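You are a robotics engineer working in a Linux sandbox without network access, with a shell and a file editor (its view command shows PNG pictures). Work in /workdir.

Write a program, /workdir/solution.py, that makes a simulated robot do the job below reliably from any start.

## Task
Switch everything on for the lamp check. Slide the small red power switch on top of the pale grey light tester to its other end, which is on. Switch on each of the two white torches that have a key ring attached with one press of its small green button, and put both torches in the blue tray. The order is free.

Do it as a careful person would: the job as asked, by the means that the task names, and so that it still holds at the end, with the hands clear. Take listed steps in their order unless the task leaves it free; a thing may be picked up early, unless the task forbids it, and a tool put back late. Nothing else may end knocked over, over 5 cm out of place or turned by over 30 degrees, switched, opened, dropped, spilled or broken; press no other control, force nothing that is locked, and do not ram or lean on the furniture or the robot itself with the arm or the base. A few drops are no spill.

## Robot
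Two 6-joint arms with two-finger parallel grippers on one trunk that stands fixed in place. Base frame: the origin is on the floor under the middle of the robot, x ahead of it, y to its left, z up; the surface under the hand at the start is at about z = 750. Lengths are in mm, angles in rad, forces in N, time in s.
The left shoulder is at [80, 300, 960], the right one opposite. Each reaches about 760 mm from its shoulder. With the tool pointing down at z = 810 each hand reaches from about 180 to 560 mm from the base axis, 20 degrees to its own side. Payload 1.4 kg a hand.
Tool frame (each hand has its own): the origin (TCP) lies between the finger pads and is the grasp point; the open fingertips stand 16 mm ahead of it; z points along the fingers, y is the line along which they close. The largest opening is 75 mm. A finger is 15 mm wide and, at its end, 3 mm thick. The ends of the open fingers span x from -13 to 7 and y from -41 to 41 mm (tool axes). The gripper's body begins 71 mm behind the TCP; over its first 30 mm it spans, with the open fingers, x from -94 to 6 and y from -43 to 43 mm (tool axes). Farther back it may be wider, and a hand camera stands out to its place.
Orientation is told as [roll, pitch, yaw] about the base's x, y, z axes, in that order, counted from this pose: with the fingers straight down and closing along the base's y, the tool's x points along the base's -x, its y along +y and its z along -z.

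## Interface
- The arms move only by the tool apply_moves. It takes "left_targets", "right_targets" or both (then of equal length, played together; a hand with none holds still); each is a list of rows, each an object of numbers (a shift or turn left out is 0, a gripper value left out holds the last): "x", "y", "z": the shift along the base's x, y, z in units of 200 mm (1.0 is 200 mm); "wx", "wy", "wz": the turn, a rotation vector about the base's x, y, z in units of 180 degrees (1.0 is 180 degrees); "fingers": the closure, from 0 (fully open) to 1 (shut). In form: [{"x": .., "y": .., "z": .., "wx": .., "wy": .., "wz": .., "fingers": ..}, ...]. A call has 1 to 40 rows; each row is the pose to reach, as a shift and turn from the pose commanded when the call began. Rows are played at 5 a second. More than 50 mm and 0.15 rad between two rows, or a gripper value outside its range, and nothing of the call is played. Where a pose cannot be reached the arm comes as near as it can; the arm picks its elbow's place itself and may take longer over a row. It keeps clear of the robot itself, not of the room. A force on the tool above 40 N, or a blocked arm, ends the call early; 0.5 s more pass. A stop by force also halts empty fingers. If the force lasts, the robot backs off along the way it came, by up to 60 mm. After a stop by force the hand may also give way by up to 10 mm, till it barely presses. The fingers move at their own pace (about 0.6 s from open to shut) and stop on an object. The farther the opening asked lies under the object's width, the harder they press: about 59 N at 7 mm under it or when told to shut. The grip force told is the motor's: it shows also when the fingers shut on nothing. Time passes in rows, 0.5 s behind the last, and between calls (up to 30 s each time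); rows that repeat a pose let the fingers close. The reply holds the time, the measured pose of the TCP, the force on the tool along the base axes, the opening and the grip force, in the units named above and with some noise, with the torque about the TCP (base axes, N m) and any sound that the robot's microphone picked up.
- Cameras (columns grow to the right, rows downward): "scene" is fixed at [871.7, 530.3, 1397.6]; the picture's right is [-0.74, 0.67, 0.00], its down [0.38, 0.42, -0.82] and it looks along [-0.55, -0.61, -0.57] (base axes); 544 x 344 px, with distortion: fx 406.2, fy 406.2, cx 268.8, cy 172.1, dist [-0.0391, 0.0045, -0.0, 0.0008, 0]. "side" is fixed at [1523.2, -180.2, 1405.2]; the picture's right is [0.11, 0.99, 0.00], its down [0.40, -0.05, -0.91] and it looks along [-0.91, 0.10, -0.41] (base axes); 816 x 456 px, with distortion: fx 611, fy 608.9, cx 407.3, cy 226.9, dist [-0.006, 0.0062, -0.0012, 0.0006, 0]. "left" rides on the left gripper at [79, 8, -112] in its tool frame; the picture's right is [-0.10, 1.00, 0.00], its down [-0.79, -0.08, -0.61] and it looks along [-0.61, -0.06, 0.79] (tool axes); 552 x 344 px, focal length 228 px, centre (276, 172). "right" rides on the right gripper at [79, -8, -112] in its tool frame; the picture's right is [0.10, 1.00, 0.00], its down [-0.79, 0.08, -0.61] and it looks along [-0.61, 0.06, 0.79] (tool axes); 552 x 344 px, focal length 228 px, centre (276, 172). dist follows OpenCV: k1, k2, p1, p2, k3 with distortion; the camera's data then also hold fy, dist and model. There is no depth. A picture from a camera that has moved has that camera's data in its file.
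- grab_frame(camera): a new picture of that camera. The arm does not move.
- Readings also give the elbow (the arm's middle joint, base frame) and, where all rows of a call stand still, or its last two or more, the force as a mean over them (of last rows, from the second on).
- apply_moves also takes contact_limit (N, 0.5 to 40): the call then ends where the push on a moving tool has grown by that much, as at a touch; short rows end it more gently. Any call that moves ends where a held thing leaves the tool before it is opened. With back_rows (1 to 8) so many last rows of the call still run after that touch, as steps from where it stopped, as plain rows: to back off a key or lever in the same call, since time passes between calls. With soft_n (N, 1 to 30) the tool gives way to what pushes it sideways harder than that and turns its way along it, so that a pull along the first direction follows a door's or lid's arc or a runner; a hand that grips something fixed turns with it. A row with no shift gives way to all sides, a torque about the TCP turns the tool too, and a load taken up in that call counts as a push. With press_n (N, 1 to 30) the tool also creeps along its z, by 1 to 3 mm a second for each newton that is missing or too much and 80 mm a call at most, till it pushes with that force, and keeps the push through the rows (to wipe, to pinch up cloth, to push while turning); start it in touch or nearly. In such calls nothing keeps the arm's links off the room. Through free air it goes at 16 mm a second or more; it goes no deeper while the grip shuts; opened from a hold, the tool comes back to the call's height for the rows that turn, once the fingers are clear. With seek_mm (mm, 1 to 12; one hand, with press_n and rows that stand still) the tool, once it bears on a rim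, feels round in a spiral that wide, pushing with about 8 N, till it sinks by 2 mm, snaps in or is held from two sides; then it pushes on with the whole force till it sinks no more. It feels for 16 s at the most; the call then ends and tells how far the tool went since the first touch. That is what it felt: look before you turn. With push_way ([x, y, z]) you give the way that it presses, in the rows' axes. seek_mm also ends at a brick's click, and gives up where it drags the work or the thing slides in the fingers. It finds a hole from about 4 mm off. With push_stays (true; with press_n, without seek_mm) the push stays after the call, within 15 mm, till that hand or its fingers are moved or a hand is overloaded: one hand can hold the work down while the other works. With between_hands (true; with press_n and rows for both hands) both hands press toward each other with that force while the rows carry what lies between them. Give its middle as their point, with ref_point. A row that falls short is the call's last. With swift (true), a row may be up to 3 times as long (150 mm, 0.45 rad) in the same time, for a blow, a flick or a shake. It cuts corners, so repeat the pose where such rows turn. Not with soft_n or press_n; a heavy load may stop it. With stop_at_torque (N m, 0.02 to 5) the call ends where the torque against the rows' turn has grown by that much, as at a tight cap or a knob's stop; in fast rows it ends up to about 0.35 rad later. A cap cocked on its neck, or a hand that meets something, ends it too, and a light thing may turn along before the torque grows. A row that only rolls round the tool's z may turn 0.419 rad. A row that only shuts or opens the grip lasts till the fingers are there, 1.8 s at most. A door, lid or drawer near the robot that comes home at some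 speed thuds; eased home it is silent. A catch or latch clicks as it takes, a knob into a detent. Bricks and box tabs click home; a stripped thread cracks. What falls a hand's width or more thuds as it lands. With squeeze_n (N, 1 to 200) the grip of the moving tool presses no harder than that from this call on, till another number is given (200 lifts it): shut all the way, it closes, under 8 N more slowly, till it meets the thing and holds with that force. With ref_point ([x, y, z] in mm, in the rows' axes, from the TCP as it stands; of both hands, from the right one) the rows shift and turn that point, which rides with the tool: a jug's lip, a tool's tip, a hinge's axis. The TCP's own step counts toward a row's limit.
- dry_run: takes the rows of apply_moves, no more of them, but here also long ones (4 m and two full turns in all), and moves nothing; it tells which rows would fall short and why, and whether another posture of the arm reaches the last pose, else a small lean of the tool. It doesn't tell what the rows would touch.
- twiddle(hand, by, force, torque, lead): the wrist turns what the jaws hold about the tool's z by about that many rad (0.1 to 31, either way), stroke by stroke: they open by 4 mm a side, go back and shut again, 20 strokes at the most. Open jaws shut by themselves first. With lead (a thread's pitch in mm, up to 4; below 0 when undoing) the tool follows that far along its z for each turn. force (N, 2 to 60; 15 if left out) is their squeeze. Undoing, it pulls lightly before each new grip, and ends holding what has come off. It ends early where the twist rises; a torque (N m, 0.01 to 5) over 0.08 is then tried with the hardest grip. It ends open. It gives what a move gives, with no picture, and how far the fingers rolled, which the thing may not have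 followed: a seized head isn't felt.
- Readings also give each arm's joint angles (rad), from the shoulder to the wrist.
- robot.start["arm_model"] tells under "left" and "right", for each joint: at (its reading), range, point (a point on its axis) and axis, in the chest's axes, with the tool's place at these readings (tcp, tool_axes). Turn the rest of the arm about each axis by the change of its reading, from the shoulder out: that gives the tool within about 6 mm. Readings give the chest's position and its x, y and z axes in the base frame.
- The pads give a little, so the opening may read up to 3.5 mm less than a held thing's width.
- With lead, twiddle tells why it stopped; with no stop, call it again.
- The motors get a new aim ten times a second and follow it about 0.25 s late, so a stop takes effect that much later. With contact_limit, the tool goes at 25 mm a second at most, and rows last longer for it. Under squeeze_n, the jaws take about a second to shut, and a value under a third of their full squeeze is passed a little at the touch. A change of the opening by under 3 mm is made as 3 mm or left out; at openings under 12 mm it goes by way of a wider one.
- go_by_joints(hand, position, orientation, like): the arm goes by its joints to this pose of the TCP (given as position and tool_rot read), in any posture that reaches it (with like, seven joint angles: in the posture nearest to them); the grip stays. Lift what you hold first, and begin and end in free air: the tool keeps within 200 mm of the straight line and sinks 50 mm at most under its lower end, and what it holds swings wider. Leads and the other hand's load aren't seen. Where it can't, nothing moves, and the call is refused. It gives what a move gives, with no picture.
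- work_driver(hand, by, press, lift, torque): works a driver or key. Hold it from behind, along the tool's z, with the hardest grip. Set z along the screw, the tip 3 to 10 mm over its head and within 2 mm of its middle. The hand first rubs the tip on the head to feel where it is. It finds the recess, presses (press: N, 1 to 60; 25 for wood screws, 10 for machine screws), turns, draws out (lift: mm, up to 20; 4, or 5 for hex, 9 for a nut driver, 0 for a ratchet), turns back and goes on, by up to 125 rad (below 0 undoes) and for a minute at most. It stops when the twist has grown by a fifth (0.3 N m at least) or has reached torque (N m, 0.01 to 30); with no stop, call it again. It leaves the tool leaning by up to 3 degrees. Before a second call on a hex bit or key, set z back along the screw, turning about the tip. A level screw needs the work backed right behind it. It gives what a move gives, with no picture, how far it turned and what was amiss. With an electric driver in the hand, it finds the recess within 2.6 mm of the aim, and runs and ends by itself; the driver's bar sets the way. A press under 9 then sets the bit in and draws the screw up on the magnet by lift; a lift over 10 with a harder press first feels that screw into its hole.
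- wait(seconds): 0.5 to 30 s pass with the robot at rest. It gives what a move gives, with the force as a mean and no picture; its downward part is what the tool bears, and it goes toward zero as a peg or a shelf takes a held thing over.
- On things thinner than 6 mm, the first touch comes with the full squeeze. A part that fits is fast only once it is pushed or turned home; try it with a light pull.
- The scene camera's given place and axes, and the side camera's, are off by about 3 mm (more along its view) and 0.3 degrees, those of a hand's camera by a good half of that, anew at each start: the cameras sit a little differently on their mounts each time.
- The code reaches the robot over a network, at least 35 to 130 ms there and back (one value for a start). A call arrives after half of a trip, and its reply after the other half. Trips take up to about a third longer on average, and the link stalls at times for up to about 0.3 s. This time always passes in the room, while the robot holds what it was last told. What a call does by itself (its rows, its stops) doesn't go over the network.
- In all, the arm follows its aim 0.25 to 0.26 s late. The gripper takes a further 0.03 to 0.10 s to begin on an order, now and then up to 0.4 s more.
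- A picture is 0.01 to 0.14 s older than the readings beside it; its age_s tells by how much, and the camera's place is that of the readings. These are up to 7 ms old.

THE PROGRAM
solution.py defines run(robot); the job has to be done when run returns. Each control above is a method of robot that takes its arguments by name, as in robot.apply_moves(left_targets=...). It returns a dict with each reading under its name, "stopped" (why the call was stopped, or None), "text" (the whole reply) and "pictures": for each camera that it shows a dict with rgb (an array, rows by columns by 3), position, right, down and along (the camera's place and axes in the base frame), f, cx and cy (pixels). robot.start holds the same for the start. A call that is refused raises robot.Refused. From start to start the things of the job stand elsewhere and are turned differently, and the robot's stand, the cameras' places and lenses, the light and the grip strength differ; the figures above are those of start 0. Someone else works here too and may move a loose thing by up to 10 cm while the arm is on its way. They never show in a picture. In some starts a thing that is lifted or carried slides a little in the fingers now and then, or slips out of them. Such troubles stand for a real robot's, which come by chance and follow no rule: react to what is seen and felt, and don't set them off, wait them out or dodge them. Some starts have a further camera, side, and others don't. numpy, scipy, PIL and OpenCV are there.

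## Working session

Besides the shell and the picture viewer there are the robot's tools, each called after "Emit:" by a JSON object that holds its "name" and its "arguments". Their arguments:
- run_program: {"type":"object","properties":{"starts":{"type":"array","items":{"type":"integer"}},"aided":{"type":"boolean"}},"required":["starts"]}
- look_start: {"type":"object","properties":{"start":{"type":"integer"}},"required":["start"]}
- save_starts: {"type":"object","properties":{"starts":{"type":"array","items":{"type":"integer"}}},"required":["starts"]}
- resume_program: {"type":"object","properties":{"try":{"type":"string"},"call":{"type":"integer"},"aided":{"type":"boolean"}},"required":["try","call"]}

Start 0 reads:
time: 0.0
left_position: [397.4, 298.3, 884.7]
left_tool_rot: [-0.007, -0.004, -0.007]
left_ft_force: [0.3, 0.6, 0.7]
left_ft_torque: [-0.04, 0.01, 0.0]
left_width: 75.0
left_finger_force: 0.1
left_joint angles: [0.002, 0.466, 0.0, 1.63, 1.042, 1.564, -0.005]
left_elbow: [199.2, 300.2, 1195.9]
right_position: [397.1, -300.8, 883.9]
right_tool_rot: [0.007, 0.0, -0.002]
right_ft_force: [-0.2, 0.2, -0.4]
right_ft_torque: [-0.02, 0.0, 0.0]
right_width: 75.0
right_finger_force: 0.0
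right_joint angles: [-0.005, 0.468, 0.0, 1.63, 1.044, 1.564, -0.003]
right_elbow: [199.1, -300.8, 1196.0]
chest position: [-0.1, 0.1, 959.9]
chest axes: [[1.0, 0.0, 0.0], [0.0, 1.0, 0.0], [0.0, 0.0, 1.0]]
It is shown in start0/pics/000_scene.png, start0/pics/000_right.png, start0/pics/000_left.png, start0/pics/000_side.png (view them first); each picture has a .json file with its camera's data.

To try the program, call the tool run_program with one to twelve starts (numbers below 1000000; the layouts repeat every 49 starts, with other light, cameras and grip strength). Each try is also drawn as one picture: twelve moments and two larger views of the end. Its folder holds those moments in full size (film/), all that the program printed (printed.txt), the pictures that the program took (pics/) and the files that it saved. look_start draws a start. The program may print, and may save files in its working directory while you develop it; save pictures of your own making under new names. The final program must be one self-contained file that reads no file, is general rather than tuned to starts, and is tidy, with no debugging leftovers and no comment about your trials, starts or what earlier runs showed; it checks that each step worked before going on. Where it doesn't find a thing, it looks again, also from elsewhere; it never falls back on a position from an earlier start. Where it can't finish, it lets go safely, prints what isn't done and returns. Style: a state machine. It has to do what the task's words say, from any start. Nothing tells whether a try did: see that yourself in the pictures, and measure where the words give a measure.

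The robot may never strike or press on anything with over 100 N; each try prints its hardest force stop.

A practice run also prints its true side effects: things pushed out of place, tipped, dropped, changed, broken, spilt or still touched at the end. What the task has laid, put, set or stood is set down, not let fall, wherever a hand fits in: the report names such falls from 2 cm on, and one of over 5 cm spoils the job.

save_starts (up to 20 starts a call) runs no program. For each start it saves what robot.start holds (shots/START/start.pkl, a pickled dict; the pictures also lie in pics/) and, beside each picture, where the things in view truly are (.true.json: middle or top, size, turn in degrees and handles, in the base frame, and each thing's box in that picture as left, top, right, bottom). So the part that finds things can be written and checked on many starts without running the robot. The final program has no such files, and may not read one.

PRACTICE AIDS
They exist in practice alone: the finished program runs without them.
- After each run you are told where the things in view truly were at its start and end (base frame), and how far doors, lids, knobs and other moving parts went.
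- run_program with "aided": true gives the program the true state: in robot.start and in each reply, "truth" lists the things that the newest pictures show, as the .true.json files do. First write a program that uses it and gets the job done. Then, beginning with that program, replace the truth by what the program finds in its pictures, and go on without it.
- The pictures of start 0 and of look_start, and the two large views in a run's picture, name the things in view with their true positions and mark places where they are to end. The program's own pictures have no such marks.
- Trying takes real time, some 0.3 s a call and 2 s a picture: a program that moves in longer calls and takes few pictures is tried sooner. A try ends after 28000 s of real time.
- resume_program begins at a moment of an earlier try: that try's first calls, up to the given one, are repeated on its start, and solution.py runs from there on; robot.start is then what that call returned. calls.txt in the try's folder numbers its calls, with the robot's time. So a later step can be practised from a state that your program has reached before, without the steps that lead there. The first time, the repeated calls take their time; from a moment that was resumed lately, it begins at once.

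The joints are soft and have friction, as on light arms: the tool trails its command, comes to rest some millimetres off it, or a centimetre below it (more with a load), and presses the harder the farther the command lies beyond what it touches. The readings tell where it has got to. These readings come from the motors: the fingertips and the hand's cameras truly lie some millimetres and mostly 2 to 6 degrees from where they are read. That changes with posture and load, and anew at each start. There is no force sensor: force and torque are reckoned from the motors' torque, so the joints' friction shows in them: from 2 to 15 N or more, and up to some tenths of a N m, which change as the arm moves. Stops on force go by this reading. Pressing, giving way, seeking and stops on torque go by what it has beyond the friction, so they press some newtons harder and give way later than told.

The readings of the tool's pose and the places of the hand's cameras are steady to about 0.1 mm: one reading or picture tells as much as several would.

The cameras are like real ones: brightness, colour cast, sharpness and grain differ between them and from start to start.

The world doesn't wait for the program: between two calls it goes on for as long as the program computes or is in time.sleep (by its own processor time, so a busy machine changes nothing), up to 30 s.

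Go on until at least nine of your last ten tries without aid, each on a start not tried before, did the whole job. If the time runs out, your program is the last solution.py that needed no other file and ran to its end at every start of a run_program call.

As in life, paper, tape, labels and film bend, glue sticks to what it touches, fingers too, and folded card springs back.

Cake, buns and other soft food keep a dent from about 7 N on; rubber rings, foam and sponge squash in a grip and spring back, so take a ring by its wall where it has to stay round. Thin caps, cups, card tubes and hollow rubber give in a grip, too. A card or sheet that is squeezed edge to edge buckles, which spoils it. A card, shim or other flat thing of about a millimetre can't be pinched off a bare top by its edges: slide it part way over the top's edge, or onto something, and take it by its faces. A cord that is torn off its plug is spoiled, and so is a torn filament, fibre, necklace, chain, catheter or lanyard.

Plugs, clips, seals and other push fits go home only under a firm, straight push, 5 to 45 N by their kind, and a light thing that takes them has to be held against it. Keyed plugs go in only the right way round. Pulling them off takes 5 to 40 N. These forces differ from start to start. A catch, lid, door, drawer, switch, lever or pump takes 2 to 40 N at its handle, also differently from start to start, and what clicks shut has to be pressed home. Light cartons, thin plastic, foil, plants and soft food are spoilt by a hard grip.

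```bash
cd /workdir; ls -laR . | head -60; cat start0/pics/*.json; nproc; free -g; python3 -c "import cv2, scipy, numpy; print(cv2.__version__, scipy.__version__, numpy.__version__)"; pip list 2>/dev/null
```

```text
.:
total 16
drwxr-xr-x  4 agent agent 4096 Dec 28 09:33 .
drwxr-xr-x 22 root  root  4096 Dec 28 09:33 ..
drwxr-xr-x  2 agent agent 4096 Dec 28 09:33 pics
drwxr-xr-x  3 agent agent 4096 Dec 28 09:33 start0

./pics:
total 8
drwxr-xr-x 2 agent agent 4096 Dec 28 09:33 .
drwxr-xr-x 4 agent agent 4096 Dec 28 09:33 ..

./start0:
total 12
drwxr-xr-x 3 agent agent 4096 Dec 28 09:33 .
drwxr-xr-x 4 agent agent 4096 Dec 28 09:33 ..
drwxr-xr-x 2 agent agent 4096 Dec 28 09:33 pics

./start0/pics:
total 1500
drwxr-xr-x 2 agent agent   4096 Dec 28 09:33 .
drwxr-xr-x 3 agent agent   4096 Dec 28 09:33 ..
-rw-r--r-- 1 agent agent    197 Jan  1  1970 000_left.json
-rw-r--r-- 1 agent agent 313177 Jan  1  1970 000_left.png
-rw-r--r-- 1 agent agent    195 Jan  1  1970 000_right.json
-rw-r--r-- 1 agent agent 303610 Jan  1  1970 000_right.png
-rw-r--r-- 1 agent agent    272 Jan  1  1970 000_scene.json
-rw-r--r-- 1 agent agent 331895 Jan  1  1970 000_scene.png
-rw-r--r-- 1 agent agent    275 Jan  1  1970 000_side.json
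-rw-r--r-- 1 agent agent 551881 Jan  1  1970 000_side.png
{"position": [319.5, 306.5, 995.7], "right": [0.1034, 0.9947, -0.0071], "down": [0.7847, -0.0771, 0.6152], "along": [0.6114, -0.0692, -0.7883], "f": 227.7, "cx": 276.0, "cy": 172.0, "age_s": 0.028}{"position": [318.1, -308.7, 996.1], "right": [-0.0976, 0.9952, 0.0051], "down": [0.7867, 0.074, 0.6129], "along": [0.6096, 0.0638, -0.7901], "f": 227.7, "cx": 276.0, "cy": 172.0, "age_s": 0.042}{"position": [871.7, 530.3, 1397.6], "right": [-0.7421, 0.6703, 0.0], "down": [0.3801, 0.4208, -0.8237], "along": [-0.5521, -0.6112, -0.5671], "f": 406.2, "cx": 268.8, "cy": 172.1, "fy": 406.2, "dist": [-0.0391, 0.0045, -0.0, 0.0008, 0], "model": "radial", "age_s": 0.066}{"position": [1523.2, -180.2, 1405.2], "right": [0.1133, 0.9936, 0.0], "down": [0.4041, -0.0461, -0.9136], "along": [-0.9077, 0.1035, -0.4067], "f": 611.0, "cx": 407.3, "cy": 226.9, "fy": 608.9, "dist": [-0.006, 0.0062, -0.0012, 0.0006, 0], "model": "radial", "age_s": 0.094}2
               total        used        free      shared  buff/cache   available
Mem:               3           0           3           0           0           3
Swap:              0           0           0
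4.12.0 1.16.1 2.3.5
```

View /workdir/start0/pics/000_scene.png

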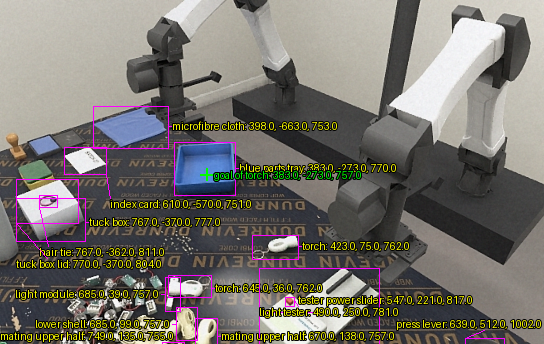

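View /workdir/start0/pics/000_right.png

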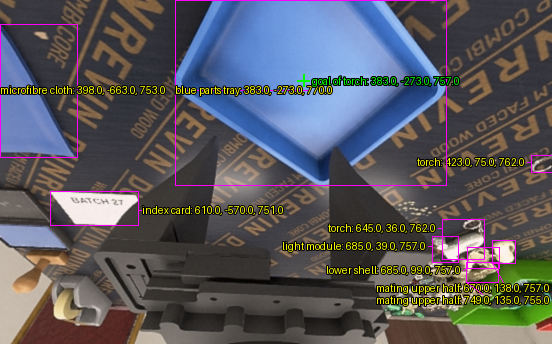

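View /workdir/start0/pics/000_left.png

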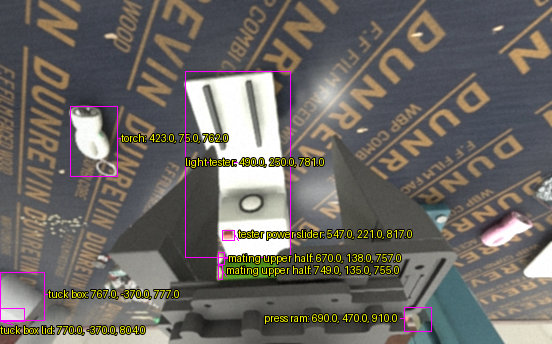

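View /workdir/start0/pics/000_side.png

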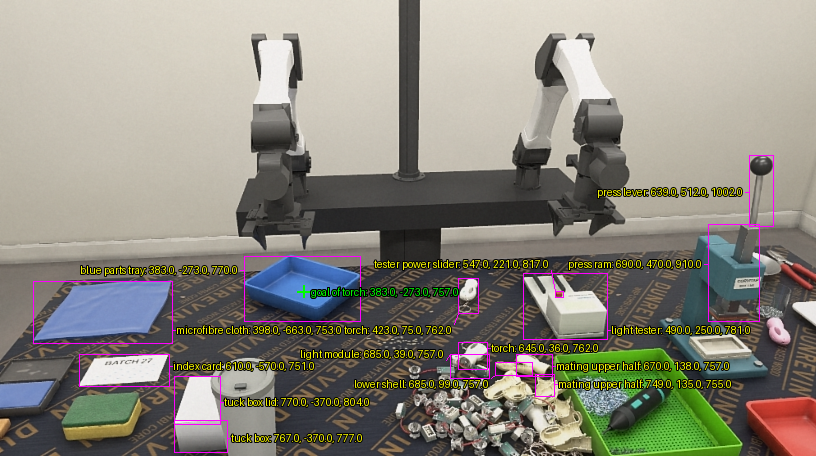

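Emit:
{"name": "save_starts", "arguments": {"starts": [0,1,2,3,4,5,6,7,8,9,10,11,12,13,14,15,16,17,18,19]}}

```text
shots/0: start.pkl, pics/000_scene.true.json, pics/000_right.true.json, pics/000_left.true.json, pics/000_side.true.json
shots/1: start.pkl, pics/000_scene.true.json, pics/000_right.true.json, pics/000_left.true.json, pics/000_side.true.json
shots/2: start.pkl, pics/000_scene.true.json, pics/000_right.true.json, pics/000_left.true.json, pics/000_side.true.json
shots/3: start.pkl, pics/000_scene.true.json, pics/000_right.true.json, pics/000_left.true.json, pics/000_side.true.json
shots/4: start.pkl, pics/000_scene.true.json, pics/000_right.true.json, pics/000_left.true.json, pics/000_side.true.json
shots/5: start.pkl, pics/000_scene.true.json, pics/000_right.true.json, pics/000_left.true.json, pics/000_side.true.json
shots/6: start.pkl, pics/000_scene.true.json, pics/000_right.true.json, pics/000_left.true.json, pics/000_side.true.json
shots/7: start.pkl, pics/000_scene.true.json, pics/000_right.true.json, pics/000_left.true.json, pics/000_side.true.json
shots/8: start.pkl, pics/000_scene.true.json, pics/000_right.true.json, pics/000_left.true.json, pics/000_side.true.json
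shots/9: start.pkl, pics/000_scene.true.json, pics/000_right.true.json, pics/000_left.true.json, pics/000_side.true.json
shots/10: start.pkl, pics/000_scene.true.json, pics/000_right.true.json, pics/000_left.true.json, pics/000_side.true.json
shots/11: start.pkl, pics/000_scene.true.json, pics/000_right.true.json, pics/000_left.true.json, pics/000_side.true.json
shots/12: start.pkl, pics/000_scene.true.json, pics/000_right.true.json, pics/000_left.true.json, pics/000_side.true.json
shots/13: start.pkl, pics/000_scene.true.json, pics/000_right.true.json, pics/000_left.true.json, pics/000_side.true.json
shots/14: start.pkl, pics/000_scene.true.json, pics/000_right.true.json, pics/000_left.true.json, pics/000_side.true.json
shots/15: start.pkl, pics/000_scene.true.json, pics/000_right.true.json, pics/000_left.true.json, pics/000_side.true.json
shots/16: start.pkl, pics/000_scene.true.json, pics/000_right.true.json, pics/000_left.true.json, pics/000_side.true.json
shots/17: start.pkl, pics/000_scene.true.json, pics/000_right.true.json, pics/000_left.true.json, pics/000_side.true.json
shots/18: start.pkl, pics/000_scene.true.json, pics/000_right.true.json, pics/000_left.true.json, pics/000_side.true.json
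shots/19: start.pkl, pics/000_scene.true.json, pics/000_right.true.json, pics/000_left.true.json, pics/000_side.true.json
```

```bash
cd /workdir; ls -R shots/0 shots/1; cat shots/0/pics/000_scene.true.json; python3 -c "
import pickle
d=pickle.load(open('shots/0/start.pkl','rb'))
for k,v in d.items():
    if k=='pictures':
        for c,p in v.items(): print(c,{a:(b if a!='rgb' else b.shape) for a,b in p.items()})
    else: print(k,repr(v))
"
```

```text
shots/0:
pics
start.pkl

shots/0/pics:
000_left.json
000_left.png
000_left.true.json
000_right.json
000_right.png
000_right.true.json
000_scene.json
000_scene.png
000_scene.true.json
000_side.json
000_side.png
000_side.true.json

shots/1:
pics
start.pkl

shots/1/pics:
000_left.json
000_left.png
000_left.true.json
000_right.json
000_right.png
000_right.true.json
000_scene.json
000_scene.png
000_scene.true.json
000_side.json
000_side.png
000_side.true.json
{"time_s": 0.0, "things": [{"name": "tester power slider", "centre": [547.0, 221.0, 817.0], "handles": [[547.0, 221.0, 818.0]], "moves": "slides", "axis": [1.0, 0.0, 0.0], "now": 0.0, "shut_open": [0.0, 10.0], "box": [285, 297, 294, 306]}, {"name": "torch", "centre": [423.0, 75.0, 762.0], "size": [63.0, 26.0, 32.0], "yaw": 155.0, "tilt": 100, "foot_top_z": [745.0, 779.0], "box": [252, 235, 298, 259]}, {"name": "blue parts tray", "centre": [383.0, -273.0, 770.0], "size": [150.0, 190.0, 40.0], "yaw": 144.0, "tilt": 0, "foot_top_z": [750.0, 790.0], "box": [174, 142, 235, 195]}, {"name": "torch", "centre": [645.0, 36.0, 762.0], "size": [63.0, 26.0, 32.0], "yaw": -44.0, "tilt": 100, "foot_top_z": [745.0, 779.0], "box": [168, 275, 211, 297]}, {"name": "light tester", "centre": [490.0, 250.0, 781.0], "size": [90.0, 230.0, 62.0], "yaw": -90.0, "tilt": 0, "foot_top_z": [750.0,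 812.0], "box": [259, 268, 379, 351]}, {"name": "press ram", "centre": [690.0, 470.0, 910.0], "moves": "slides", "axis": [0.0, 0.0, -1.0], "now": -0.0, "shut_open": [0.0, 52.0]}, {"name": "mating upper half", "centre": [670.0, 138.0, 757.0], "size": [63.0, 32.0, 13.0], "yaw": 41.0, "tilt": 0, "foot_top_z": [750.0, 763.0], "box": [195, 318, 217, 351]}, {"name": "press lever", "centre": [639.0, 512.0, 1002.0], "handles": [[624.0, 514.0, 1090.0]], "moves": "turns", "axis": [0.0, 1.0, 0.0], "pivot": [654.0, 510.0, 920.0], "now": -0.0, "shut_open": [0.0, 100.0], "box": [465, 338, 504, 349]}, {"name": "index card", "centre": [610.0, -570.0, 751.0], "size": [127.0, 76.0, 2.0], "yaw": 90.0, "tilt": 0, "foot_top_z": [750.0, 752.0], "box": [64, 147, 106, 174]}, {"name": "lower shell", "centre": [685.0, 99.0, 757.0], "size": [63.0, 32.0, 15.0], "yaw": 71.0, "tilt": 24, "foot_top_z": [743.0, 771.0], "box": [176, 307, 197, 340]}, {"name": "hair tie", "centre": [767.0, -362.0, 811.0], "size": [45.0, 39.0, 13.0], "yaw": 90.0, "tilt": 0, "foot_top_z": [804.0, 817.0], "box": [39, 195, 57, 207]}, {"name": "microfibre cloth", "centre": [398.0, -663.0, 753.0], "corners": [[295.0, -565.0, 753.0], [300.0, -769.0, 754.0], [506.0, -765.0, 753.0], [501.0, -561.0, 753.0]], "top_z": 754.0, "own_corners": [[506.0, -765.0, 753.0], [501.0, -561.0, 753.0], [295.0, -565.0, 753.0], [300.0, -769.0, 754.0]], "lies_open": 1.0, "box": [93, 106, 168, 148]}, {"name": "tuck box lid", "centre": [770.0, -370.0, 804.0], "handles": [[819.0, -370.0, 804.0]], "moves": "turns", "axis": [0.0, -1.0, 0.0], "pivot": [714.0, -370.0, 804.0], "now": -0.0, "shut_open": [0.0, 150.0], "box": [16, 179, 78, 223]}, {"name": "tuck box", "centre": [767.0, -370.0, 777.0], "size": [125.0, 105.0, 54.0], "yaw": 90.0, "tilt": 0, "foot_top_z":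 [750.0, 803.0], "box": [16, 198, 85, 241]}, {"name": "light module", "centre": [685.0, 39.0, 757.0], "size": [30.0, 16.0, 11.0], "yaw": -131.0, "tilt": 102, "foot_top_z": [748.0, 766.0], "box": [165, 277, 180, 311]}, {"name": "mating upper half", "centre": [749.0, 135.0, 755.0], "size": [63.0, 32.0, 13.0], "yaw": 161.0, "tilt": 177, "foot_top_z": [747.0, 764.0], "box": [162, 342, 184, 350]}]}stopped None
text 'time: 0.0\nleft_position: [397.4, 298.3, 884.7]\nleft_tool_rot: [-0.007, -0.004, -0.007]\nleft_ft_force: [0.3, 0.6, 0.7]\nleft_ft_torque: [-0.04, 0.01, 0.0]\nleft_width: 75.0\nleft_finger_force: 0.1\nleft_joint angles: [0.002, 0.466, 0.0, 1.63, 1.042, 1.564, -0.005]\nleft_elbow: [199.2, 300.2, 1195.9]\nright_position: [397.1, -300.8, 883.9]\nright_tool_rot: [0.007, 0.0, -0.002]\nright_ft_force: [-0.2, 0.2, -0.4]\nright_ft_torque: [-0.02, 0.0, 0.0]\nright_width: 75.0\nright_finger_force: 0.0\nright_joint angles: [-0.005, 0.468, 0.0, 1.63, 1.044, 1.564, -0.003]\nright_elbow: [199.1, -300.8, 1196.0]\nchest position: [-0.1, 0.1, 959.9]\nchest axes: [[1.0, 0.0, 0.0], [0.0, 1.0, 0.0], [0.0, 0.0, 1.0]]'
time 0.0
left_position [397.4, 298.3, 884.7]
left_tool_rot [-0.007, -0.004, -0.007]
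left_ft_force [0.3, 0.6, 0.7]
left_ft_torque [-0.04, 0.01, 0.0]
left_width 75.0
left_finger_force 0.1
left_joint angles [0.002, 0.466, 0.0, 1.63, 1.042, 1.564, -0.005]
left_elbow [199.2, 300.2, 1195.9]
right_position [397.1, -300.8, 883.9]
right_tool_rot [0.007, 0.0, -0.002]
right_ft_force [-0.2, 0.2, -0.4]
right_ft_torque [-0.02, 0.0, 0.0]
right_width 75.0
right_finger_force 0.0
right_joint angles [-0.005, 0.468, 0.0, 1.63, 1.044, 1.564, -0.003]
right_elbow [199.1, -300.8, 1196.0]
chest position [-0.1, 0.1, 959.9]
chest axes [[1.0, 0.0, 0.0], [0.0, 1.0, 0.0], [0.0, 0.0, 1.0]]
scene {'position': array([ 871.7,  530.3, 1397.6]), 'right': array([-0.7421,  0.6703,  0.    ]), 'down': array([ 0.3801,  0.4208, -0.8237]), 'along': array([-0.5521, -0.6112, -0.5671]), 'f': 406.2, 'cx': 268.8, 'cy': 172.1, 'fy': 406.2, 'dist': array([-0.0391,  0.0045, -0.    ,  0.0008,  0.    ]), 'model': 'radial', 'age_s': 0.066, 'rgb': (344, 544, 3)}
right {'position': array([ 318.1, -308.7,  996.1]), 'right': array([-0.0976,  0.9952,  0.0051]), 'down': array([0.7867, 0.074 , 0.6129]), 'along': array([ 0.6096,  0.0638, -0.7901]), 'f': 227.7, 'cx': 276.0, 'cy': 172.0, 'age_s': 0.042, 'rgb': (344, 552, 3)}
left {'position': array([319.5, 306.5, 995.7]), 'right': array([ 0.1034,  0.9947, -0.0071]), 'down': array([ 0.7847, -0.0771,  0.6152]), 'along': array([ 0.6114, -0.0692, -0.7883]), 'f': 227.7, 'cx': 276.0, 'cy': 172.0, 'age_s': 0.028, 'rgb': (344, 552, 3)}
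side {'position': array([1523.2, -180.2, 1405.2]), 'right': array([0.1133, 0.9936, 0.    ]), 'down': array([ 0.4041, -0.0461, -0.9136]), 'along': array([-0.9077,  0.1035, -0.4067]), 'f': 611.0, 'cx': 407.3, 'cy': 226.9, 'fy': 608.9, 'dist': array([-0.006 ,  0.0062, -0.0012,  0.0006,  0.    ]), 'model': 'radial', 'age_s': 0.094, 'rgb': (456, 816, 3)}
arm_model {'left': {'at': [0.00209, 0.46635, 0.0, 1.62944, 1.04283, 1.56416, -0.00436], 'range': [[-2.58309, 3.01942], [-1.53589, 2.05949], [0.0, 0.0], [0.03491, 3.05433], [-1.53589, 1.53589], [0.03491, 3.10669], [-2.05949, 2.05949]], 'point': [[60.0, 300.0, -40.9], [80.0, 299.9, 0.0], [80.0, 299.9, 0.0], [198.7, 299.7, 235.8], [440.8, 299.2, 164.9], [480.5, 299.1, 91.0], [441.1, 298.9, 55.6]], 'axis': [[0.0, 0.0, -1.0], [0.0022, 1.0, 0.0], [0.0, 0.0, 0.0], [0.0022, 1.0, 0.0], [0.0022, 1.0, 0.0], [1.0, -0.0022, 0.003], [-0.003, 0.0066, 1.0]], 'slides': [False, False, False, False, False, False, False], 'tcp': [397.5, 298.4, -75.5], 'tool_axes': [[-1.0, 0.0065, -0.003], [0.0065, 1.0, -0.0066], [0.003, -0.0066, -1.0]]}, 'right': {'at': [-0.00506, 0.46722, 0.0, 1.63031, 1.04353, 1.56469, -0.00419], 'range': [[-2.58309, 3.01942], [-1.53589, 2.05949], [0.0, 0.0], [0.03491, 3.05433], [-1.53589, 1.53589], [0.03491, 3.10669], [-2.05949, 2.05949]], 'point': [[60.0, -300.0, -40.9], [80.0, -300.1, 0.0], [80.0, -300.1, 0.0], [198.9, -300.7, 235.7], [440.9, -301.9, 164.4], [480.4, -302.1, 90.4], [440.9, -301.7, 55.1]], 'axis': [[0.0, 0.0, 1.0], [0.005, 1.0, 0.0], [0.0, 0.0, 0.0], [0.005, 1.0, 0.0], [0.005, 1.0, 0.0], [-1.0, 0.005, -0.0004], [0.0004, 0.0062, -1.0]], 'slides': [False, False, False, False, False, False, False], 'tcp': [397.0, -300.8, -76.0], 'tool_axes': [[-1.0, 0.0009, -0.0004], [0.0009, 1.0, 0.0062], [0.0004, 0.0062, -1.0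]]}}
```

Emit:
{"name": "save_starts", "arguments": {"starts": [20,21,22,23,24,25,26,27,28,29]}}

```text
shots/20: start.pkl, pics/000_scene.true.json, pics/000_right.true.json, pics/000_left.true.json, pics/000_side.true.json
shots/21: start.pkl, pics/000_scene.true.json, pics/000_right.true.json, pics/000_left.true.json, pics/000_side.true.json
shots/22: start.pkl, pics/000_scene.true.json, pics/000_right.true.json, pics/000_left.true.json, pics/000_side.true.json
shots/23: start.pkl, pics/000_scene.true.json, pics/000_right.true.json, pics/000_left.true.json, pics/000_side.true.json
shots/24: start.pkl, pics/000_scene.true.json, pics/000_right.true.json, pics/000_left.true.json, pics/000_side.true.json
shots/25: start.pkl, pics/000_scene.true.json, pics/000_right.true.json, pics/000_left.true.json, pics/000_side.true.json
shots/26: start.pkl, pics/000_scene.true.json, pics/000_right.true.json, pics/000_left.true.json, pics/000_side.true.json
shots/27: start.pkl, pics/000_scene.true.json, pics/000_right.true.json, pics/000_left.true.json, pics/000_side.true.json
shots/28: start.pkl, pics/000_scene.true.json, pics/000_right.true.json, pics/000_left.true.json, pics/000_side.true.json
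shots/29: start.pkl, pics/000_scene.true.json, pics/000_right.true.json, pics/000_left.true.json, pics/000_side.true.json
```

```bash
cd /workdir; mkdir -p tools; cat > tools/lst.py <<'E'
import json,glob,pickle,sys
import numpy as np
def things(s):
    out={}
    for f in sorted(glob.glob(f'/workdir/shots/{s}/pics/*.true.json')):
        for t in json.load(open(f))['things']:
            out[(t['name'],tuple(t.get('centre',[])))]=t
    return list(out.values())
if __name__=='__main__':
  for s in range(30):
    d=pickle.load(open(f'/workdir/shots/{s}/start.pkl','rb'))
    print(s,[k for k in ('scene','side','left','right') if k in d], 'scene',d['scene']['position'],d['scene']['rgb'].shape, 'side',d['side']['position'] if 'side' in d else None, d['left_position'],d['right_position'],d['chest position'])
    for t in things(s):
        if t['name'] in('torch','blue parts tray','light tester','tester power slider'):
            print('    ',t['name'],t['centre'],t.get('yaw'),t.get('tilt'),t.get('size'),t.get('axis'),t.get('now'),t.get('shut_open'),t.get('foot_top_z'))
E
python3 tools/lst.py
```

```text
Traceback (most recent call last):
  File "/workdir/tools/lst.py", line 12, in <module>
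    print(s,[k for k in ('scene','side','left','right') if k in d], 'scene',d['scene']['position'],d['scene']['rgb'].shape, 'side',d['side']['position'] if 'side' in d else None, d['left_position'],d['right_position'],d['chest position'])
                                                                            ~^^^^^^^^^
KeyError: 'scene'
```

```bash
cd /workdir; python3 -c "
import pickle
d=pickle.load(open('shots/0/start.pkl','rb'))
print(d.keys())
"; sed -i "s/\[k for k in ('scene','side','left','right') if k in d\]/list(d['pictures'])/; s/d\['scene'\]/d['pictures']['scene']/g; s/d\['side'\]\['position'\] if 'side' in d/d['pictures']['side']['position'] if 'side' in d['pictures']/" tools/lst.py; python3 tools/lst.py
```

```text
dict_keys(['stopped', 'text', 'time', 'left_position', 'left_tool_rot', 'left_ft_force', 'left_ft_torque', 'left_width', 'left_finger_force', 'left_joint angles', 'left_elbow', 'right_position', 'right_tool_rot', 'right_ft_force', 'right_ft_torque', 'right_width', 'right_finger_force', 'right_joint angles', 'right_elbow', 'chest position', 'chest axes', 'pictures', 'arm_model'])
0 ['scene', 'right', 'left', 'side'] scene [ 871.7  530.3 1397.6] (344, 544, 3) side [1523.2 -180.2 1405.2] [397.4, 298.3, 884.7] [397.1, -300.8, 883.9] [-0.1, 0.1, 959.9]
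     tester power slider [547.0, 221.0, 817.0] None None None [1.0, 0.0, 0.0] 0.0 [0.0, 10.0] None
     torch [423.0, 75.0, 762.0] 155.0 100 [63.0, 26.0, 32.0] None None None [745.0, 779.0]
     blue parts tray [383.0, -273.0, 770.0] 144.0 0 [150.0, 190.0, 40.0] None None None [750.0, 790.0]
     torch [645.0, 36.0, 762.0] -44.0 100 [63.0, 26.0, 32.0] None None None [745.0, 779.0]
     light tester [490.0, 250.0, 781.0] -90.0 0 [90.0, 230.0, 62.0] None None None [750.0, 812.0]
1 ['scene', 'right', 'left', 'side'] scene [1252.6  -31.9 1717. ] (344, 544, 3) side [1015.7 -366.6 1278.4] [397.3, 299.0, 885.5] [398.4, -300.5, 884.7] [0.1, -0.1, 960.1]
     tester power slider [497.0, 271.0, 817.0] None None None [1.0, 0.0, 0.0] 0.0 [0.0, 10.0] None
     torch [374.0, 215.0, 762.0] 58.0 100 [63.0, 26.0, 32.0] None None None [745.0, 779.0]
     blue parts tray [361.0, -96.0, 770.0] -120.0 0 [150.0, 190.0, 40.0] None None None [750.0, 790.0]
     torch [508.0, -9.0, 762.0] 126.0 100 [63.0, 26.0, 32.0] None None None [745.0, 779.0]
     light tester [440.0, 300.0, 781.0] -90.0 0 [90.0, 230.0, 62.0] None None None [750.0, 812.0]
2 ['scene', 'right', 'left', 'side'] scene [ 840.1  558.9 1462.6] (344, 544, 3) side [1118.9 -549.1 1173.2] [399.7, 300.1, 888.7] [397.2, -299.4, 884.6] [0.1, 0.0, 960.1]
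     tester power slider [547.0, 171.0, 817.0] None None None [1.0, 0.0, 0.0] 0.0 [0.0, 10.0] None
     torch [510.0, -7.0, 762.0] -67.0 100 [63.0, 26.0, 32.0] None None None [745.0, 779.0]
     blue parts tray [498.0, -299.0, 770.0] 90.0 0 [150.0, 190.0, 40.0] None None None [750.0, 790.0]
     torch [651.0, -103.0, 762.0] -110.0 100 [63.0, 26.0, 32.0] None None None [745.0, 779.0]
     light tester [490.0, 200.0, 781.0] -90.0 0 [90.0, 230.0, 62.0] None None None [750.0, 812.0]
     torch [640.0, 570.0, 762.0] 159.0 101 [63.0, 26.0, 32.0] None None None [745.0, 779.0]
3 ['scene', 'right', 'left', 'side'] scene [ 906.2 -231.  1659.6] (344, 544, 3) side [1606.4  -86.1 1219.5] [397.3, 302.1, 885.5] [397.0, -301.1, 884.7] [-0.0, -0.2, 960.2]
     tester power slider [547.0, 271.0, 817.0] None None None [1.0, 0.0, 0.0] 0.0 [0.0, 10.0] None
     torch [465.0, 28.0, 762.0] -134.0 100 [63.0, 26.0, 32.0] None None None [745.0, 779.0]
     blue parts tray [498.0, -249.0, 770.0] 102.0 0 [150.0, 190.0, 40.0] None None None [750.0, 790.0]
     torch [588.0, 14.0, 762.0] -130.0 100 [63.0, 26.0, 32.0] None None None [745.0, 779.0]
     light tester [490.0, 300.0, 781.0] -90.0 0 [90.0, 230.0, 62.0] None None None [750.0, 812.0]
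4 ['scene', 'right', 'left', 'side'] scene [ 899.8  371.3 1396.9] (344, 544, 3) side [1092.7 -213.4 1093. ] [398.6, 300.6, 886.2] [394.4, -302.1, 885.0] [0.2, 0.0, 959.9]
     tester power slider [497.0, 221.0, 817.0] None None None [1.0, 0.0, 0.0] 0.0 [0.0, 10.0] None
     torch [412.0, 174.0, 762.0] -19.0 100 [63.0, 26.0, 32.0] None None None [745.0, 779.0]
     blue parts tray [329.0, -147.0, 770.0] 106.0 0 [150.0, 190.0, 40.0] None None None [750.0, 790.0]
     torch [540.0, 93.0, 762.0] 13.0 100 [63.0, 26.0, 32.0] None None None [745.0, 779.0]
     light tester [440.0, 250.0, 781.0] -90.0 0 [90.0, 230.0, 62.0] None None None [750.0, 812.0]
5 ['scene', 'right', 'left', 'side'] scene [1020.7  258.6 1511.8] (344, 544, 3) side [1085.2 -521.2 1298.7] [398.0, 300.6, 886.1] [398.0, -301.0, 885.0] [-0.1, -0.0, 960.1]
     tester power slider [547.0, 171.0, 817.0] None None None [1.0, 0.0, 0.0] 0.0 [0.0, 10.0] None
     torch [376.0, -88.0, 762.0] 140.0 100 [63.0, 26.0, 32.0] None None None [745.0, 779.0]
     blue parts tray [456.0, -327.0, 770.0] 23.0 0 [150.0, 190.0, 40.0] None None None [750.0, 790.0]
     torch [541.0, 25.0, 762.0] 167.0 100 [63.0, 26.0, 32.0] None None None [745.0, 779.0]
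     light tester [490.0, 200.0, 781.0] -90.0 0 [90.0, 230.0, 62.0] None None None [750.0, 812.0]
     torch [640.0, 570.0, 762.0] 159.0 101 [63.0, 26.0, 32.0] None None None [745.0, 779.0]
6 ['scene', 'right', 'left', 'side'] scene [1027.8 -281.3 1510.3] (344, 544, 3) side [1573.   -26.1 1362.7] [399.7, 300.1, 884.6] [398.0, -297.4, 883.5] [0.2, 0.0, 960.1]
     tester power slider [597.0, 271.0, 817.0] None None None [1.0, 0.0, 0.0] 0.0 [0.0, 10.0] None
     torch [459.0, 136.0, 762.0] 95.0 100 [63.0, 26.0, 32.0] None None None [745.0, 779.0]
     blue parts tray [560.0, -134.0, 770.0] -120.0 0 [150.0, 190.0, 40.0] None None None [750.0, 790.0]
     torch [606.0, 153.0, 762.0] 114.0 100 [63.0, 26.0, 32.0] None None None [745.0, 779.0]
     light tester [540.0, 300.0, 781.0] -90.0 0 [90.0, 230.0, 62.0] None None None [750.0, 812.0]
7 ['scene', 'right', 'left', 'side'] scene [ 980.2  -64.8 1676.9] (344, 544, 3) side [1144.5  454.9 1245.7] [397.9, 299.7, 885.7] [398.0, -301.0, 884.3] [-0.0, 0.1, 960.1]
     tester power slider [597.0, 221.0, 817.0] None None None [1.0, 0.0, 0.0] 0.0 [0.0, 10.0] None
     torch [508.0, 78.0, 762.0] 166.0 100 [63.0, 26.0, 32.0] None None None [745.0, 779.0]
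     blue parts tray [563.0, -257.0, 770.0] -84.0 0 [150.0, 190.0, 40.0] None None None [750.0, 790.0]
     torch [639.0, -42.0, 762.0] -56.0 100 [63.0, 26.0, 32.0] None None None [745.0, 779.0]
     light tester [540.0, 250.0, 781.0] -90.0 0 [90.0, 230.0, 62.0] None None None [750.0, 812.0]
8 ['scene', 'right', 'left', 'side'] scene [ 887.6 -184.8 1574.5] (344, 544, 3) side [1394.3  375.8 1362.8] [399.5, 302.3, 891.9] [400.2, -302.9, 889.4] [-0.2, -0.0, 960.0]
     tester power slider [497.0, 271.0, 817.0] None None None [1.0, 0.0, 0.0] 0.0 [0.0, 10.0] None
     torch [386.0, 82.0, 762.0] 64.0 100 [63.0, 26.0, 32.0] None None None [745.0, 779.0]
     blue parts tray [444.0, -115.0, 770.0] 85.0 0 [150.0, 190.0, 40.0] None None None [750.0, 790.0]
     torch [519.0, 100.0, 762.0] -103.0 100 [63.0, 26.0, 32.0] None None None [745.0, 779.0]
     light tester [440.0, 300.0, 781.0] -90.0 0 [90.0, 230.0, 62.0] None None None [750.0, 812.0]
9 ['scene', 'right', 'left', 'side'] scene [ 952.5 -502.4 1394.4] (344, 544, 3) side [1152.8  421.5 1097.2] [398.5, 302.7, 885.9] [398.0, -299.7, 884.4] [0.0, 0.0, 960.1]
     tester power slider [597.0, 271.0, 817.0] None None None [1.0, 0.0, 0.0] 0.0 [0.0, 10.0] None
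     torch [470.0, 118.0, 762.0] -135.0 100 [63.0, 26.0, 32.0] None None None [745.0, 779.0]
     blue parts tray [487.0, -79.0, 770.0] -79.0 0 [150.0, 190.0, 40.0] None None None [750.0, 790.0]
     torch [663.0, 129.0, 762.0] 9.0 100 [63.0, 26.0, 32.0] None None None [745.0, 779.0]
     light tester [540.0, 300.0, 781.0] -90.0 0 [90.0, 230.0, 62.0] None None None [750.0, 812.0]
10 ['scene', 'right', 'left', 'side'] scene [1057.   620.5 1725.3] (344, 544, 3) side [ 838.4 -788.1 1124.7] [397.9, 300.9, 885.3] [399.3, -301.3, 884.6] [0.1, -0.1, 960.1]
     tester power slider [547.0, 171.0, 817.0] None None None [1.0, 0.0, 0.0] 0.0 [0.0, 10.0] None
     torch [368.0, -116.0, 762.0] 165.0 100 [63.0, 26.0, 32.0] None None None [745.0, 779.0]
     blue parts tray [373.0, -343.0, 770.0] 83.0 0 [150.0, 190.0, 40.0] None None None [750.0, 790.0]
     torch [595.0, -58.0, 762.0] 166.0 100 [63.0, 26.0, 32.0] None None None [745.0, 779.0]
     light tester [490.0, 200.0, 781.0] -90.0 0 [90.0, 230.0, 62.0] None None None [750.0, 812.0]
     torch [640.0, 570.0, 762.0] 159.0 101 [63.0, 26.0, 32.0] None None None [745.0, 779.0]
11 ['scene', 'right', 'left', 'side'] scene [1313.1 -672.1 1589.6] (344, 544, 3) side [1312.3  -63.3 1114.5] [397.1, 298.1, 885.9] [397.8, -302.7, 884.4] [0.1, -0.2, 960.0]
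     tester power slider [597.0, 171.0, 817.0] None None None [1.0, 0.0, 0.0] 0.0 [0.0, 10.0] None
     torch [529.0, 45.0, 762.0] -134.0 100 [63.0, 26.0, 32.0] None None None [745.0, 779.0]
     blue parts tray [479.0, -300.0, 770.0] 118.0 0 [150.0, 190.0, 40.0] None None None [750.0, 790.0]
     torch [627.0, 108.0, 762.0] -1.0 100 [63.0, 26.0, 32.0] None None None [745.0, 779.0]
     light tester [540.0, 200.0, 781.0] -90.0 0 [90.0, 230.0, 62.0] None None None [750.0, 812.0]
     torch [690.0, 570.0, 762.0] 159.0 101 [63.0, 26.0, 32.0] None None None [745.0, 779.0]
12 ['scene', 'right', 'left', 'side'] scene [ 929.2 -428.4 1561.8] (344, 544, 3) side [1570.3 -183.3 1185.8] [397.4, 300.6, 884.3] [398.1, -299.3, 884.3] [-0.1, -0.1, 959.9]
     tester power slider [497.0, 221.0, 817.0] None None None [1.0, 0.0, 0.0] 0.0 [0.0, 10.0] None
     torch [337.0, 24.0, 762.0] 61.0 100 [63.0, 26.0, 32.0] None None None [745.0, 779.0]
     blue parts tray [438.0, -306.0, 770.0] -146.0 0 [150.0, 190.0, 40.0] None None None [750.0, 790.0]
     torch [473.0, -108.0, 762.0] -172.0 100 [63.0, 26.0, 32.0] None None None [745.0, 779.0]
     light tester [440.0, 250.0, 781.0] -90.0 0 [90.0, 230.0, 62.0] None None None [750.0, 812.0]
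13 ['scene', 'right', 'left', 'side'] scene [ 990.3  -19.5 1595.7] (344, 544, 3) side [1272.5  746.4 1208.3] [398.3, 299.6, 885.6] [398.0, -299.9, 884.5] [0.0, -0.1, 959.9]
     tester power slider [497.0, 221.0, 817.0] None None None [1.0, 0.0, 0.0] 0.0 [0.0, 10.0] None
     torch [390.0, -23.0, 762.0] -17.0 100 [63.0, 26.0, 32.0] None None None [745.0, 779.0]
     blue parts tray [444.0, -291.0, 770.0] 164.0 0 [150.0, 190.0, 40.0] None None None [750.0, 790.0]
     torch [549.0, -59.0, 762.0] 74.0 100 [63.0, 26.0, 32.0] None None None [745.0, 779.0]
     light tester [440.0, 250.0, 781.0] -90.0 0 [90.0, 230.0, 62.0] None None None [750.0, 812.0]
14 ['scene', 'right', 'left', 'side'] scene [ 570.5  479.6 1690.4] (344, 544, 3) side [ 983.   660.9 1128.8] [398.5, 300.1, 883.9] [398.9, -299.0, 883.7] [0.1, -0.2, 960.2]
     tester power slider [597.0, 221.0, 817.0] None None None [1.0, 0.0, 0.0] 0.0 [0.0, 10.0] None
     torch [520.0, -125.0, 762.0] -143.0 100 [63.0, 26.0, 32.0] None None None [745.0, 779.0]
     blue parts tray [544.0, -307.0, 770.0] 135.0 0 [150.0, 190.0, 40.0] None None None [750.0, 790.0]
     torch [604.0, -21.0, 762.0] 134.0 100 [63.0, 26.0, 32.0] None None None [745.0, 779.0]
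     light tester [540.0, 250.0, 781.0] -90.0 0 [90.0, 230.0, 62.0] None None None [750.0, 812.0]
15 ['scene', 'right', 'left', 'side'] scene [1384.6  573.8 2017.9] (344, 544, 3) side [1034.9 -520.2 1119.3] [396.5, 301.1, 885.2] [397.2, -297.2, 884.1] [0.1, 0.1, 960.0]
     tester power slider [497.0, 221.0, 817.0] None None None [1.0, 0.0, 0.0] 0.0 [0.0, 10.0] None
     torch [466.0, 132.0, 762.0] -50.0 100 [63.0, 26.0, 32.0] None None None [745.0, 779.0]
     blue parts tray [368.0, -315.0, 770.0] -1.0 0 [150.0, 190.0, 40.0] None None None [750.0, 790.0]
     torch [459.0, -54.0, 762.0] 23.0 100 [63.0, 26.0, 32.0] None None None [745.0, 779.0]
     light tester [440.0, 250.0, 781.0] -90.0 0 [90.0, 230.0, 62.0] None None None [750.0, 812.0]
16 ['scene', 'right', 'left', 'side'] scene [ 791.1  295.1 1639. ] (344, 544, 3) side [1210.8   54.9 1097.8] [397.1, 300.6, 884.7] [394.3, -299.3, 884.2] [-0.3, 0.0, 960.1]
     tester power slider [547.0, 221.0, 817.0] None None None [1.0, 0.0, 0.0] 0.0 [0.0, 10.0] None
     torch [529.0, 4.0, 762.0] -91.0 100 [63.0, 26.0, 32.0] None None None [745.0, 779.0]
     blue parts tray [403.0, -192.0, 770.0] -38.0 0 [150.0, 190.0, 40.0] None None None [750.0, 790.0]
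     torch [594.0, -140.0, 762.0] -172.0 100 [63.0, 26.0, 32.0] None None None [745.0, 779.0]
     light tester [490.0, 250.0, 781.0] -90.0 0 [90.0, 230.0, 62.0] None None None [750.0, 812.0]
17 ['scene', 'right', 'left', 'side'] scene [1214.8 -664.8 2273.1] (344, 544, 3) side [1126.4  376.8 1235.5] [394.8, 300.4, 886.3] [397.3, -300.2, 884.2] [0.1, -0.1, 960.0]
     tester power slider [547.0, 221.0, 817.0] None None None [1.0, 0.0, 0.0] 0.0 [0.0, 10.0] None
     torch [459.0, 50.0, 762.0] -165.0 100 [63.0, 26.0, 32.0] None None None [745.0, 779.0]
     blue parts tray [427.0, -326.0, 770.0] -142.0 0 [150.0, 190.0, 40.0] None None None [750.0, 790.0]
     torch [599.0, 150.0, 762.0] -66.0 100 [63.0, 26.0, 32.0] None None None [745.0, 779.0]
     light tester [490.0, 250.0, 781.0] -90.0 0 [90.0, 230.0, 62.0] None None None [750.0, 812.0]
18 ['scene', 'right', 'left', 'side'] scene [ 951.1  121.4 1624.4] (344, 544, 3) side [1153.7 -414.3 1188.8] [397.5, 300.2, 886.5] [394.4, -300.2, 884.8] [-0.1, 0.1, 960.0]
     tester power slider [597.0, 171.0, 817.0] None None None [1.0, 0.0, 0.0] 0.0 [0.0, 10.0] None
     torch [526.0, 92.0, 762.0] 157.0 100 [63.0, 26.0, 32.0] None None None [745.0, 779.0]
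     blue parts tray [434.0, -260.0, 770.0] 151.0 0 [150.0, 190.0, 40.0] None None None [750.0, 790.0]
     torch [598.0, -45.0, 762.0] 52.0 100 [63.0, 26.0, 32.0] None None None [745.0, 779.0]
     light tester [540.0, 200.0, 781.0] -90.0 0 [90.0, 230.0, 62.0] None None None [750.0, 812.0]
     torch [690.0, 570.0, 762.0] 159.0 101 [63.0, 26.0, 32.0] None None None [745.0, 779.0]
19 ['scene', 'right', 'left', 'side'] scene [1156.4 -197.1 1398.7] (344, 544, 3) side [1113.4  424.1 1163. ] [397.9, 300.5, 885.5] [399.3, -299.8, 884.8] [0.1, 0.2, 960.1]
     tester power slider [547.0, 171.0, 817.0] None None None [1.0, 0.0, 0.0] 0.0 [0.0, 10.0] None
     torch [360.0, -31.0, 762.0] 99.0 100 [63.0, 26.0, 32.0] None None None [745.0, 779.0]
     blue parts tray [454.0, -297.0, 770.0] 120.0 0 [150.0, 190.0, 40.0] None None None [750.0, 790.0]
     torch [596.0, -88.0, 762.0] 29.0 100 [63.0, 26.0, 32.0] None None None [745.0, 779.0]
     light tester [490.0, 200.0, 781.0] -90.0 0 [90.0, 230.0, 62.0] None None None [750.0, 812.0]
     torch [640.0, 570.0, 762.0] 159.0 101 [63.0, 26.0, 32.0] None None None [745.0, 779.0]
20 ['scene', 'right', 'left', 'side'] scene [ 961.7  247.5 1520.6] (344, 544, 3) side [1122.6 -355.6 1203.1] [397.9, 302.9, 885.3] [397.6, -297.3, 884.4] [-0.0, -0.1, 960.0]
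     tester power slider [547.0, 221.0, 817.0] None None None [1.0, 0.0, 0.0] 0.0 [0.0, 10.0] None
     torch [417.0, -44.0, 762.0] 13.0 100 [63.0, 26.0, 32.0] None None None [745.0, 779.0]
     blue parts tray [377.0, -264.0, 770.0] -77.0 0 [150.0, 190.0, 40.0] None None None [750.0, 790.0]
     torch [596.0, 45.0, 762.0] 4.0 100 [63.0, 26.0, 32.0] None None None [745.0, 779.0]
     light tester [490.0, 250.0, 781.0] -90.0 0 [90.0, 230.0, 62.0] None None None [750.0, 812.0]
21 ['scene', 'right', 'left', 'side'] scene [1108.4  148.6 1445. ] (344, 544, 3) side [1191.9  785.2 1438.4] [397.2, 299.4, 885.4] [398.2, -300.5, 884.6] [-0.0, 0.0, 960.1]
     tester power slider [597.0, 271.0, 817.0] None None None [1.0, 0.0, 0.0] 0.0 [0.0, 10.0] None
     torch [508.0, 104.0, 762.0] -79.0 100 [63.0, 26.0, 32.0] None None None [745.0, 779.0]
     blue parts tray [418.0, -97.0, 770.0] 170.0 0 [150.0, 190.0, 40.0] None None None [750.0, 790.0]
     torch [649.0, 215.0, 762.0] 64.0 100 [63.0, 26.0, 32.0] None None None [745.0, 779.0]
     light tester [540.0, 300.0, 781.0] -90.0 0 [90.0, 230.0, 62.0] None None None [750.0, 812.0]
22 ['scene', 'right', 'left', 'side'] scene [1018.8  420.  1485.4] (344, 544, 3) side [1273.5 -143.7 1241.9] [397.5, 299.6, 886.4] [398.9, -301.3, 885.0] [0.0, 0.0, 960.2]
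     tester power slider [597.0, 171.0, 817.0] None None None [1.0, 0.0, 0.0] 0.0 [0.0, 10.0] None
     torch [455.0, 24.0, 762.0] -72.0 100 [63.0, 26.0, 32.0] None None None [745.0, 779.0]
     blue parts tray [563.0, -211.0, 770.0] -35.0 0 [150.0, 190.0, 40.0] None None None [750.0, 790.0]
     torch [578.0, 49.0, 762.0] 110.0 100 [63.0, 26.0, 32.0] None None None [745.0, 779.0]
     light tester [540.0, 200.0, 781.0] -90.0 0 [90.0, 230.0, 62.0] None None None [750.0, 812.0]
     torch [690.0, 570.0, 762.0] 159.0 101 [63.0, 26.0, 32.0] None None None [745.0, 779.0]
23 ['scene', 'right', 'left', 'side'] scene [ 909.5  364.8 1384.6] (344, 544, 3) side [1386.6 -346.  1251. ] [398.0, 297.6, 884.8] [393.6, -297.4, 884.1] [0.0, 0.1, 960.0]
     tester power slider [497.0, 221.0, 817.0] None None None [1.0, 0.0, 0.0] 0.0 [0.0, 10.0] None
     torch [363.0, 41.0, 762.0] -111.0 100 [63.0, 26.0, 32.0] None None None [745.0, 779.0]
     blue parts tray [297.0, -144.0, 770.0] 116.0 0 [150.0, 190.0, 40.0] None None None [750.0, 790.0]
     torch [553.0, 147.0, 763.0] 158.0 108 [63.0, 26.0, 32.0] None None None [745.0, 781.0]
     light tester [440.0, 250.0, 781.0] -90.0 0 [90.0, 230.0, 62.0] None None None [750.0, 812.0]
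24 ['scene', 'right', 'left', 'side'] scene [ 807.9  253.1 1655.2] (344, 544, 3) side [1202.1  -65.7 1154.4] [397.6, 299.2, 885.9] [397.5, -299.7, 885.0] [-0.0, -0.2, 960.1]
     tester power slider [547.0, 221.0, 817.0] None None None [1.0, 0.0, 0.0] 0.0 [0.0, 10.0] None
     torch [399.0, 123.0, 762.0] -16.0 100 [63.0, 26.0, 32.0] None None None [745.0, 779.0]
     blue parts tray [463.0, -200.0, 770.0] -81.0 0 [150.0, 190.0, 40.0] None None None [750.0, 790.0]
     torch [594.0, 135.0, 762.0] -49.0 100 [63.0, 26.0, 32.0] None None None [745.0, 779.0]
     light tester [490.0, 250.0, 781.0] -90.0 0 [90.0, 230.0, 62.0] None None None [750.0, 812.0]
25 ['scene', 'right', 'left', 'side'] scene [1013.3 -388.4 1910.4] (344, 544, 3) side [1154.9 -191.3 1213.4] [399.3, 299.6, 884.9] [398.1, -299.5, 884.5] [0.1, 0.1, 960.1]
     tester power slider [547.0, 271.0, 817.0] None None None [1.0, 0.0, 0.0] 0.0 [0.0, 10.0] None
     torch [374.0, 94.0, 762.0] -87.0 100 [63.0, 26.0, 32.0] None None None [745.0, 779.0]
     blue parts tray [450.0, -214.0, 770.0] 8.0 0 [150.0, 190.0, 40.0] None None None [750.0, 790.0]
     torch [572.0, -16.0, 762.0] 93.0 100 [63.0, 26.0, 32.0] None None None [745.0, 779.0]
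     light tester [490.0, 300.0, 781.0] -90.0 0 [90.0, 230.0, 62.0] None None None [750.0, 812.0]
26 ['scene', 'right', 'left', 'side'] scene [1037.1  252.5 1460.4] (344, 544, 3) side [1563.4 -109.5 1153. ] [398.1, 300.8, 885.4] [393.4, -299.5, 884.5] [-0.1, 0.0, 960.0]
     tester power slider [547.0, 271.0, 817.0] None None None [1.0, 0.0, 0.0] 0.0 [0.0, 10.0] None
     torch [372.0, 8.0, 762.0] 123.0 100 [63.0, 26.0, 32.0] None None None [745.0, 779.0]
     blue parts tray [505.0, -190.0, 770.0] -7.0 0 [150.0, 190.0, 40.0] None None None [750.0, 790.0]
     torch [507.0, 48.0, 762.0] 58.0 100 [63.0, 26.0, 32.0] None None None [745.0, 779.0]
     light tester [490.0, 300.0, 781.0] -90.0 0 [90.0, 230.0, 62.0] None None None [750.0, 812.0]
27 ['scene', 'right', 'left', 'side'] scene [ 908.3 -261.9 1654.2] (344, 544, 3) side [1258.  -113.4 1165.8] [395.9, 297.1, 886.7] [398.1, -301.6, 884.9] [0.2, 0.1, 960.1]
     tester power slider [372.0, 260.0, 817.0] None None None [0.71, 0.71, 0.0] 0.0 [0.0, 10.0] None
     torch [337.0, 80.0, 762.0] -146.0 100 [63.0, 26.0, 32.0] None None None [745.0, 779.0]
     blue parts tray [588.0, -218.0, 770.0] -68.0 0 [150.0, 190.0, 40.0] None None None [750.0, 790.0]
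     torch [433.0, 201.0, 762.0] 59.0 100 [63.0, 26.0, 32.0] None None None [745.0, 779.0]
     light tester [311.0, 240.0, 781.0] -45.0 0 [90.0, 230.0, 62.0] None None None [750.0, 812.0]
28 ['scene', 'right', 'left', 'side'] scene [1030.6  336.9 1392.1] (344, 544, 3) side [1013.5 -512.3 1196.2] [397.1, 297.8, 885.0] [396.8, -299.7, 884.0] [0.2, 0.1, 960.0]
     tester power slider [547.0, 171.0, 817.0] None None None [1.0, 0.0, 0.0] 0.0 [0.0, 10.0] None
     torch [389.0, -4.0, 762.0] -103.0 100 [63.0, 26.0, 32.0] None None None [745.0, 779.0]
     blue parts tray [493.0, -180.0, 770.0] 168.0 0 [150.0, 190.0, 40.0] None None None [750.0, 790.0]
     torch [515.0, 30.0, 762.0] 88.0 100 [63.0, 26.0, 32.0] None None None [745.0, 779.0]
     light tester [490.0, 200.0, 781.0] -90.0 0 [90.0, 230.0, 62.0] None None None [750.0, 812.0]
     torch [640.0, 570.0, 762.0] 159.0 101 [63.0, 26.0, 32.0] None None None [745.0, 779.0]
29 ['scene', 'right', 'left', 'side'] scene [1149.7 -161.2 1403.9] (344, 544, 3) side [1563.2  281.2 1166.1] [397.7, 300.9, 885.4] [397.7, -300.0, 884.6] [-0.0, 0.1, 959.9]
     tester power slider [597.0, 171.0, 817.0] None None None [1.0, 0.0, 0.0] 0.0 [0.0, 10.0] None
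     torch [429.0, -102.0, 762.0] 95.0 100 [63.0, 26.0, 32.0] None None None [745.0, 779.0]
     blue parts tray [467.0, -291.0, 770.0] 1.0 0 [150.0, 190.0, 40.0] None None None [750.0, 790.0]
     torch [595.0, 4.0, 762.0] -103.0 100 [63.0, 26.0, 32.0] None None None [745.0, 779.0]
     light tester [540.0, 200.0, 781.0] -90.0 0 [90.0, 230.0, 62.0] None None None [750.0, 812.0]
     torch [690.0, 570.0, 762.0] 159.0 101 [63.0, 26.0, 32.0] None None None [745.0, 779.0]
```

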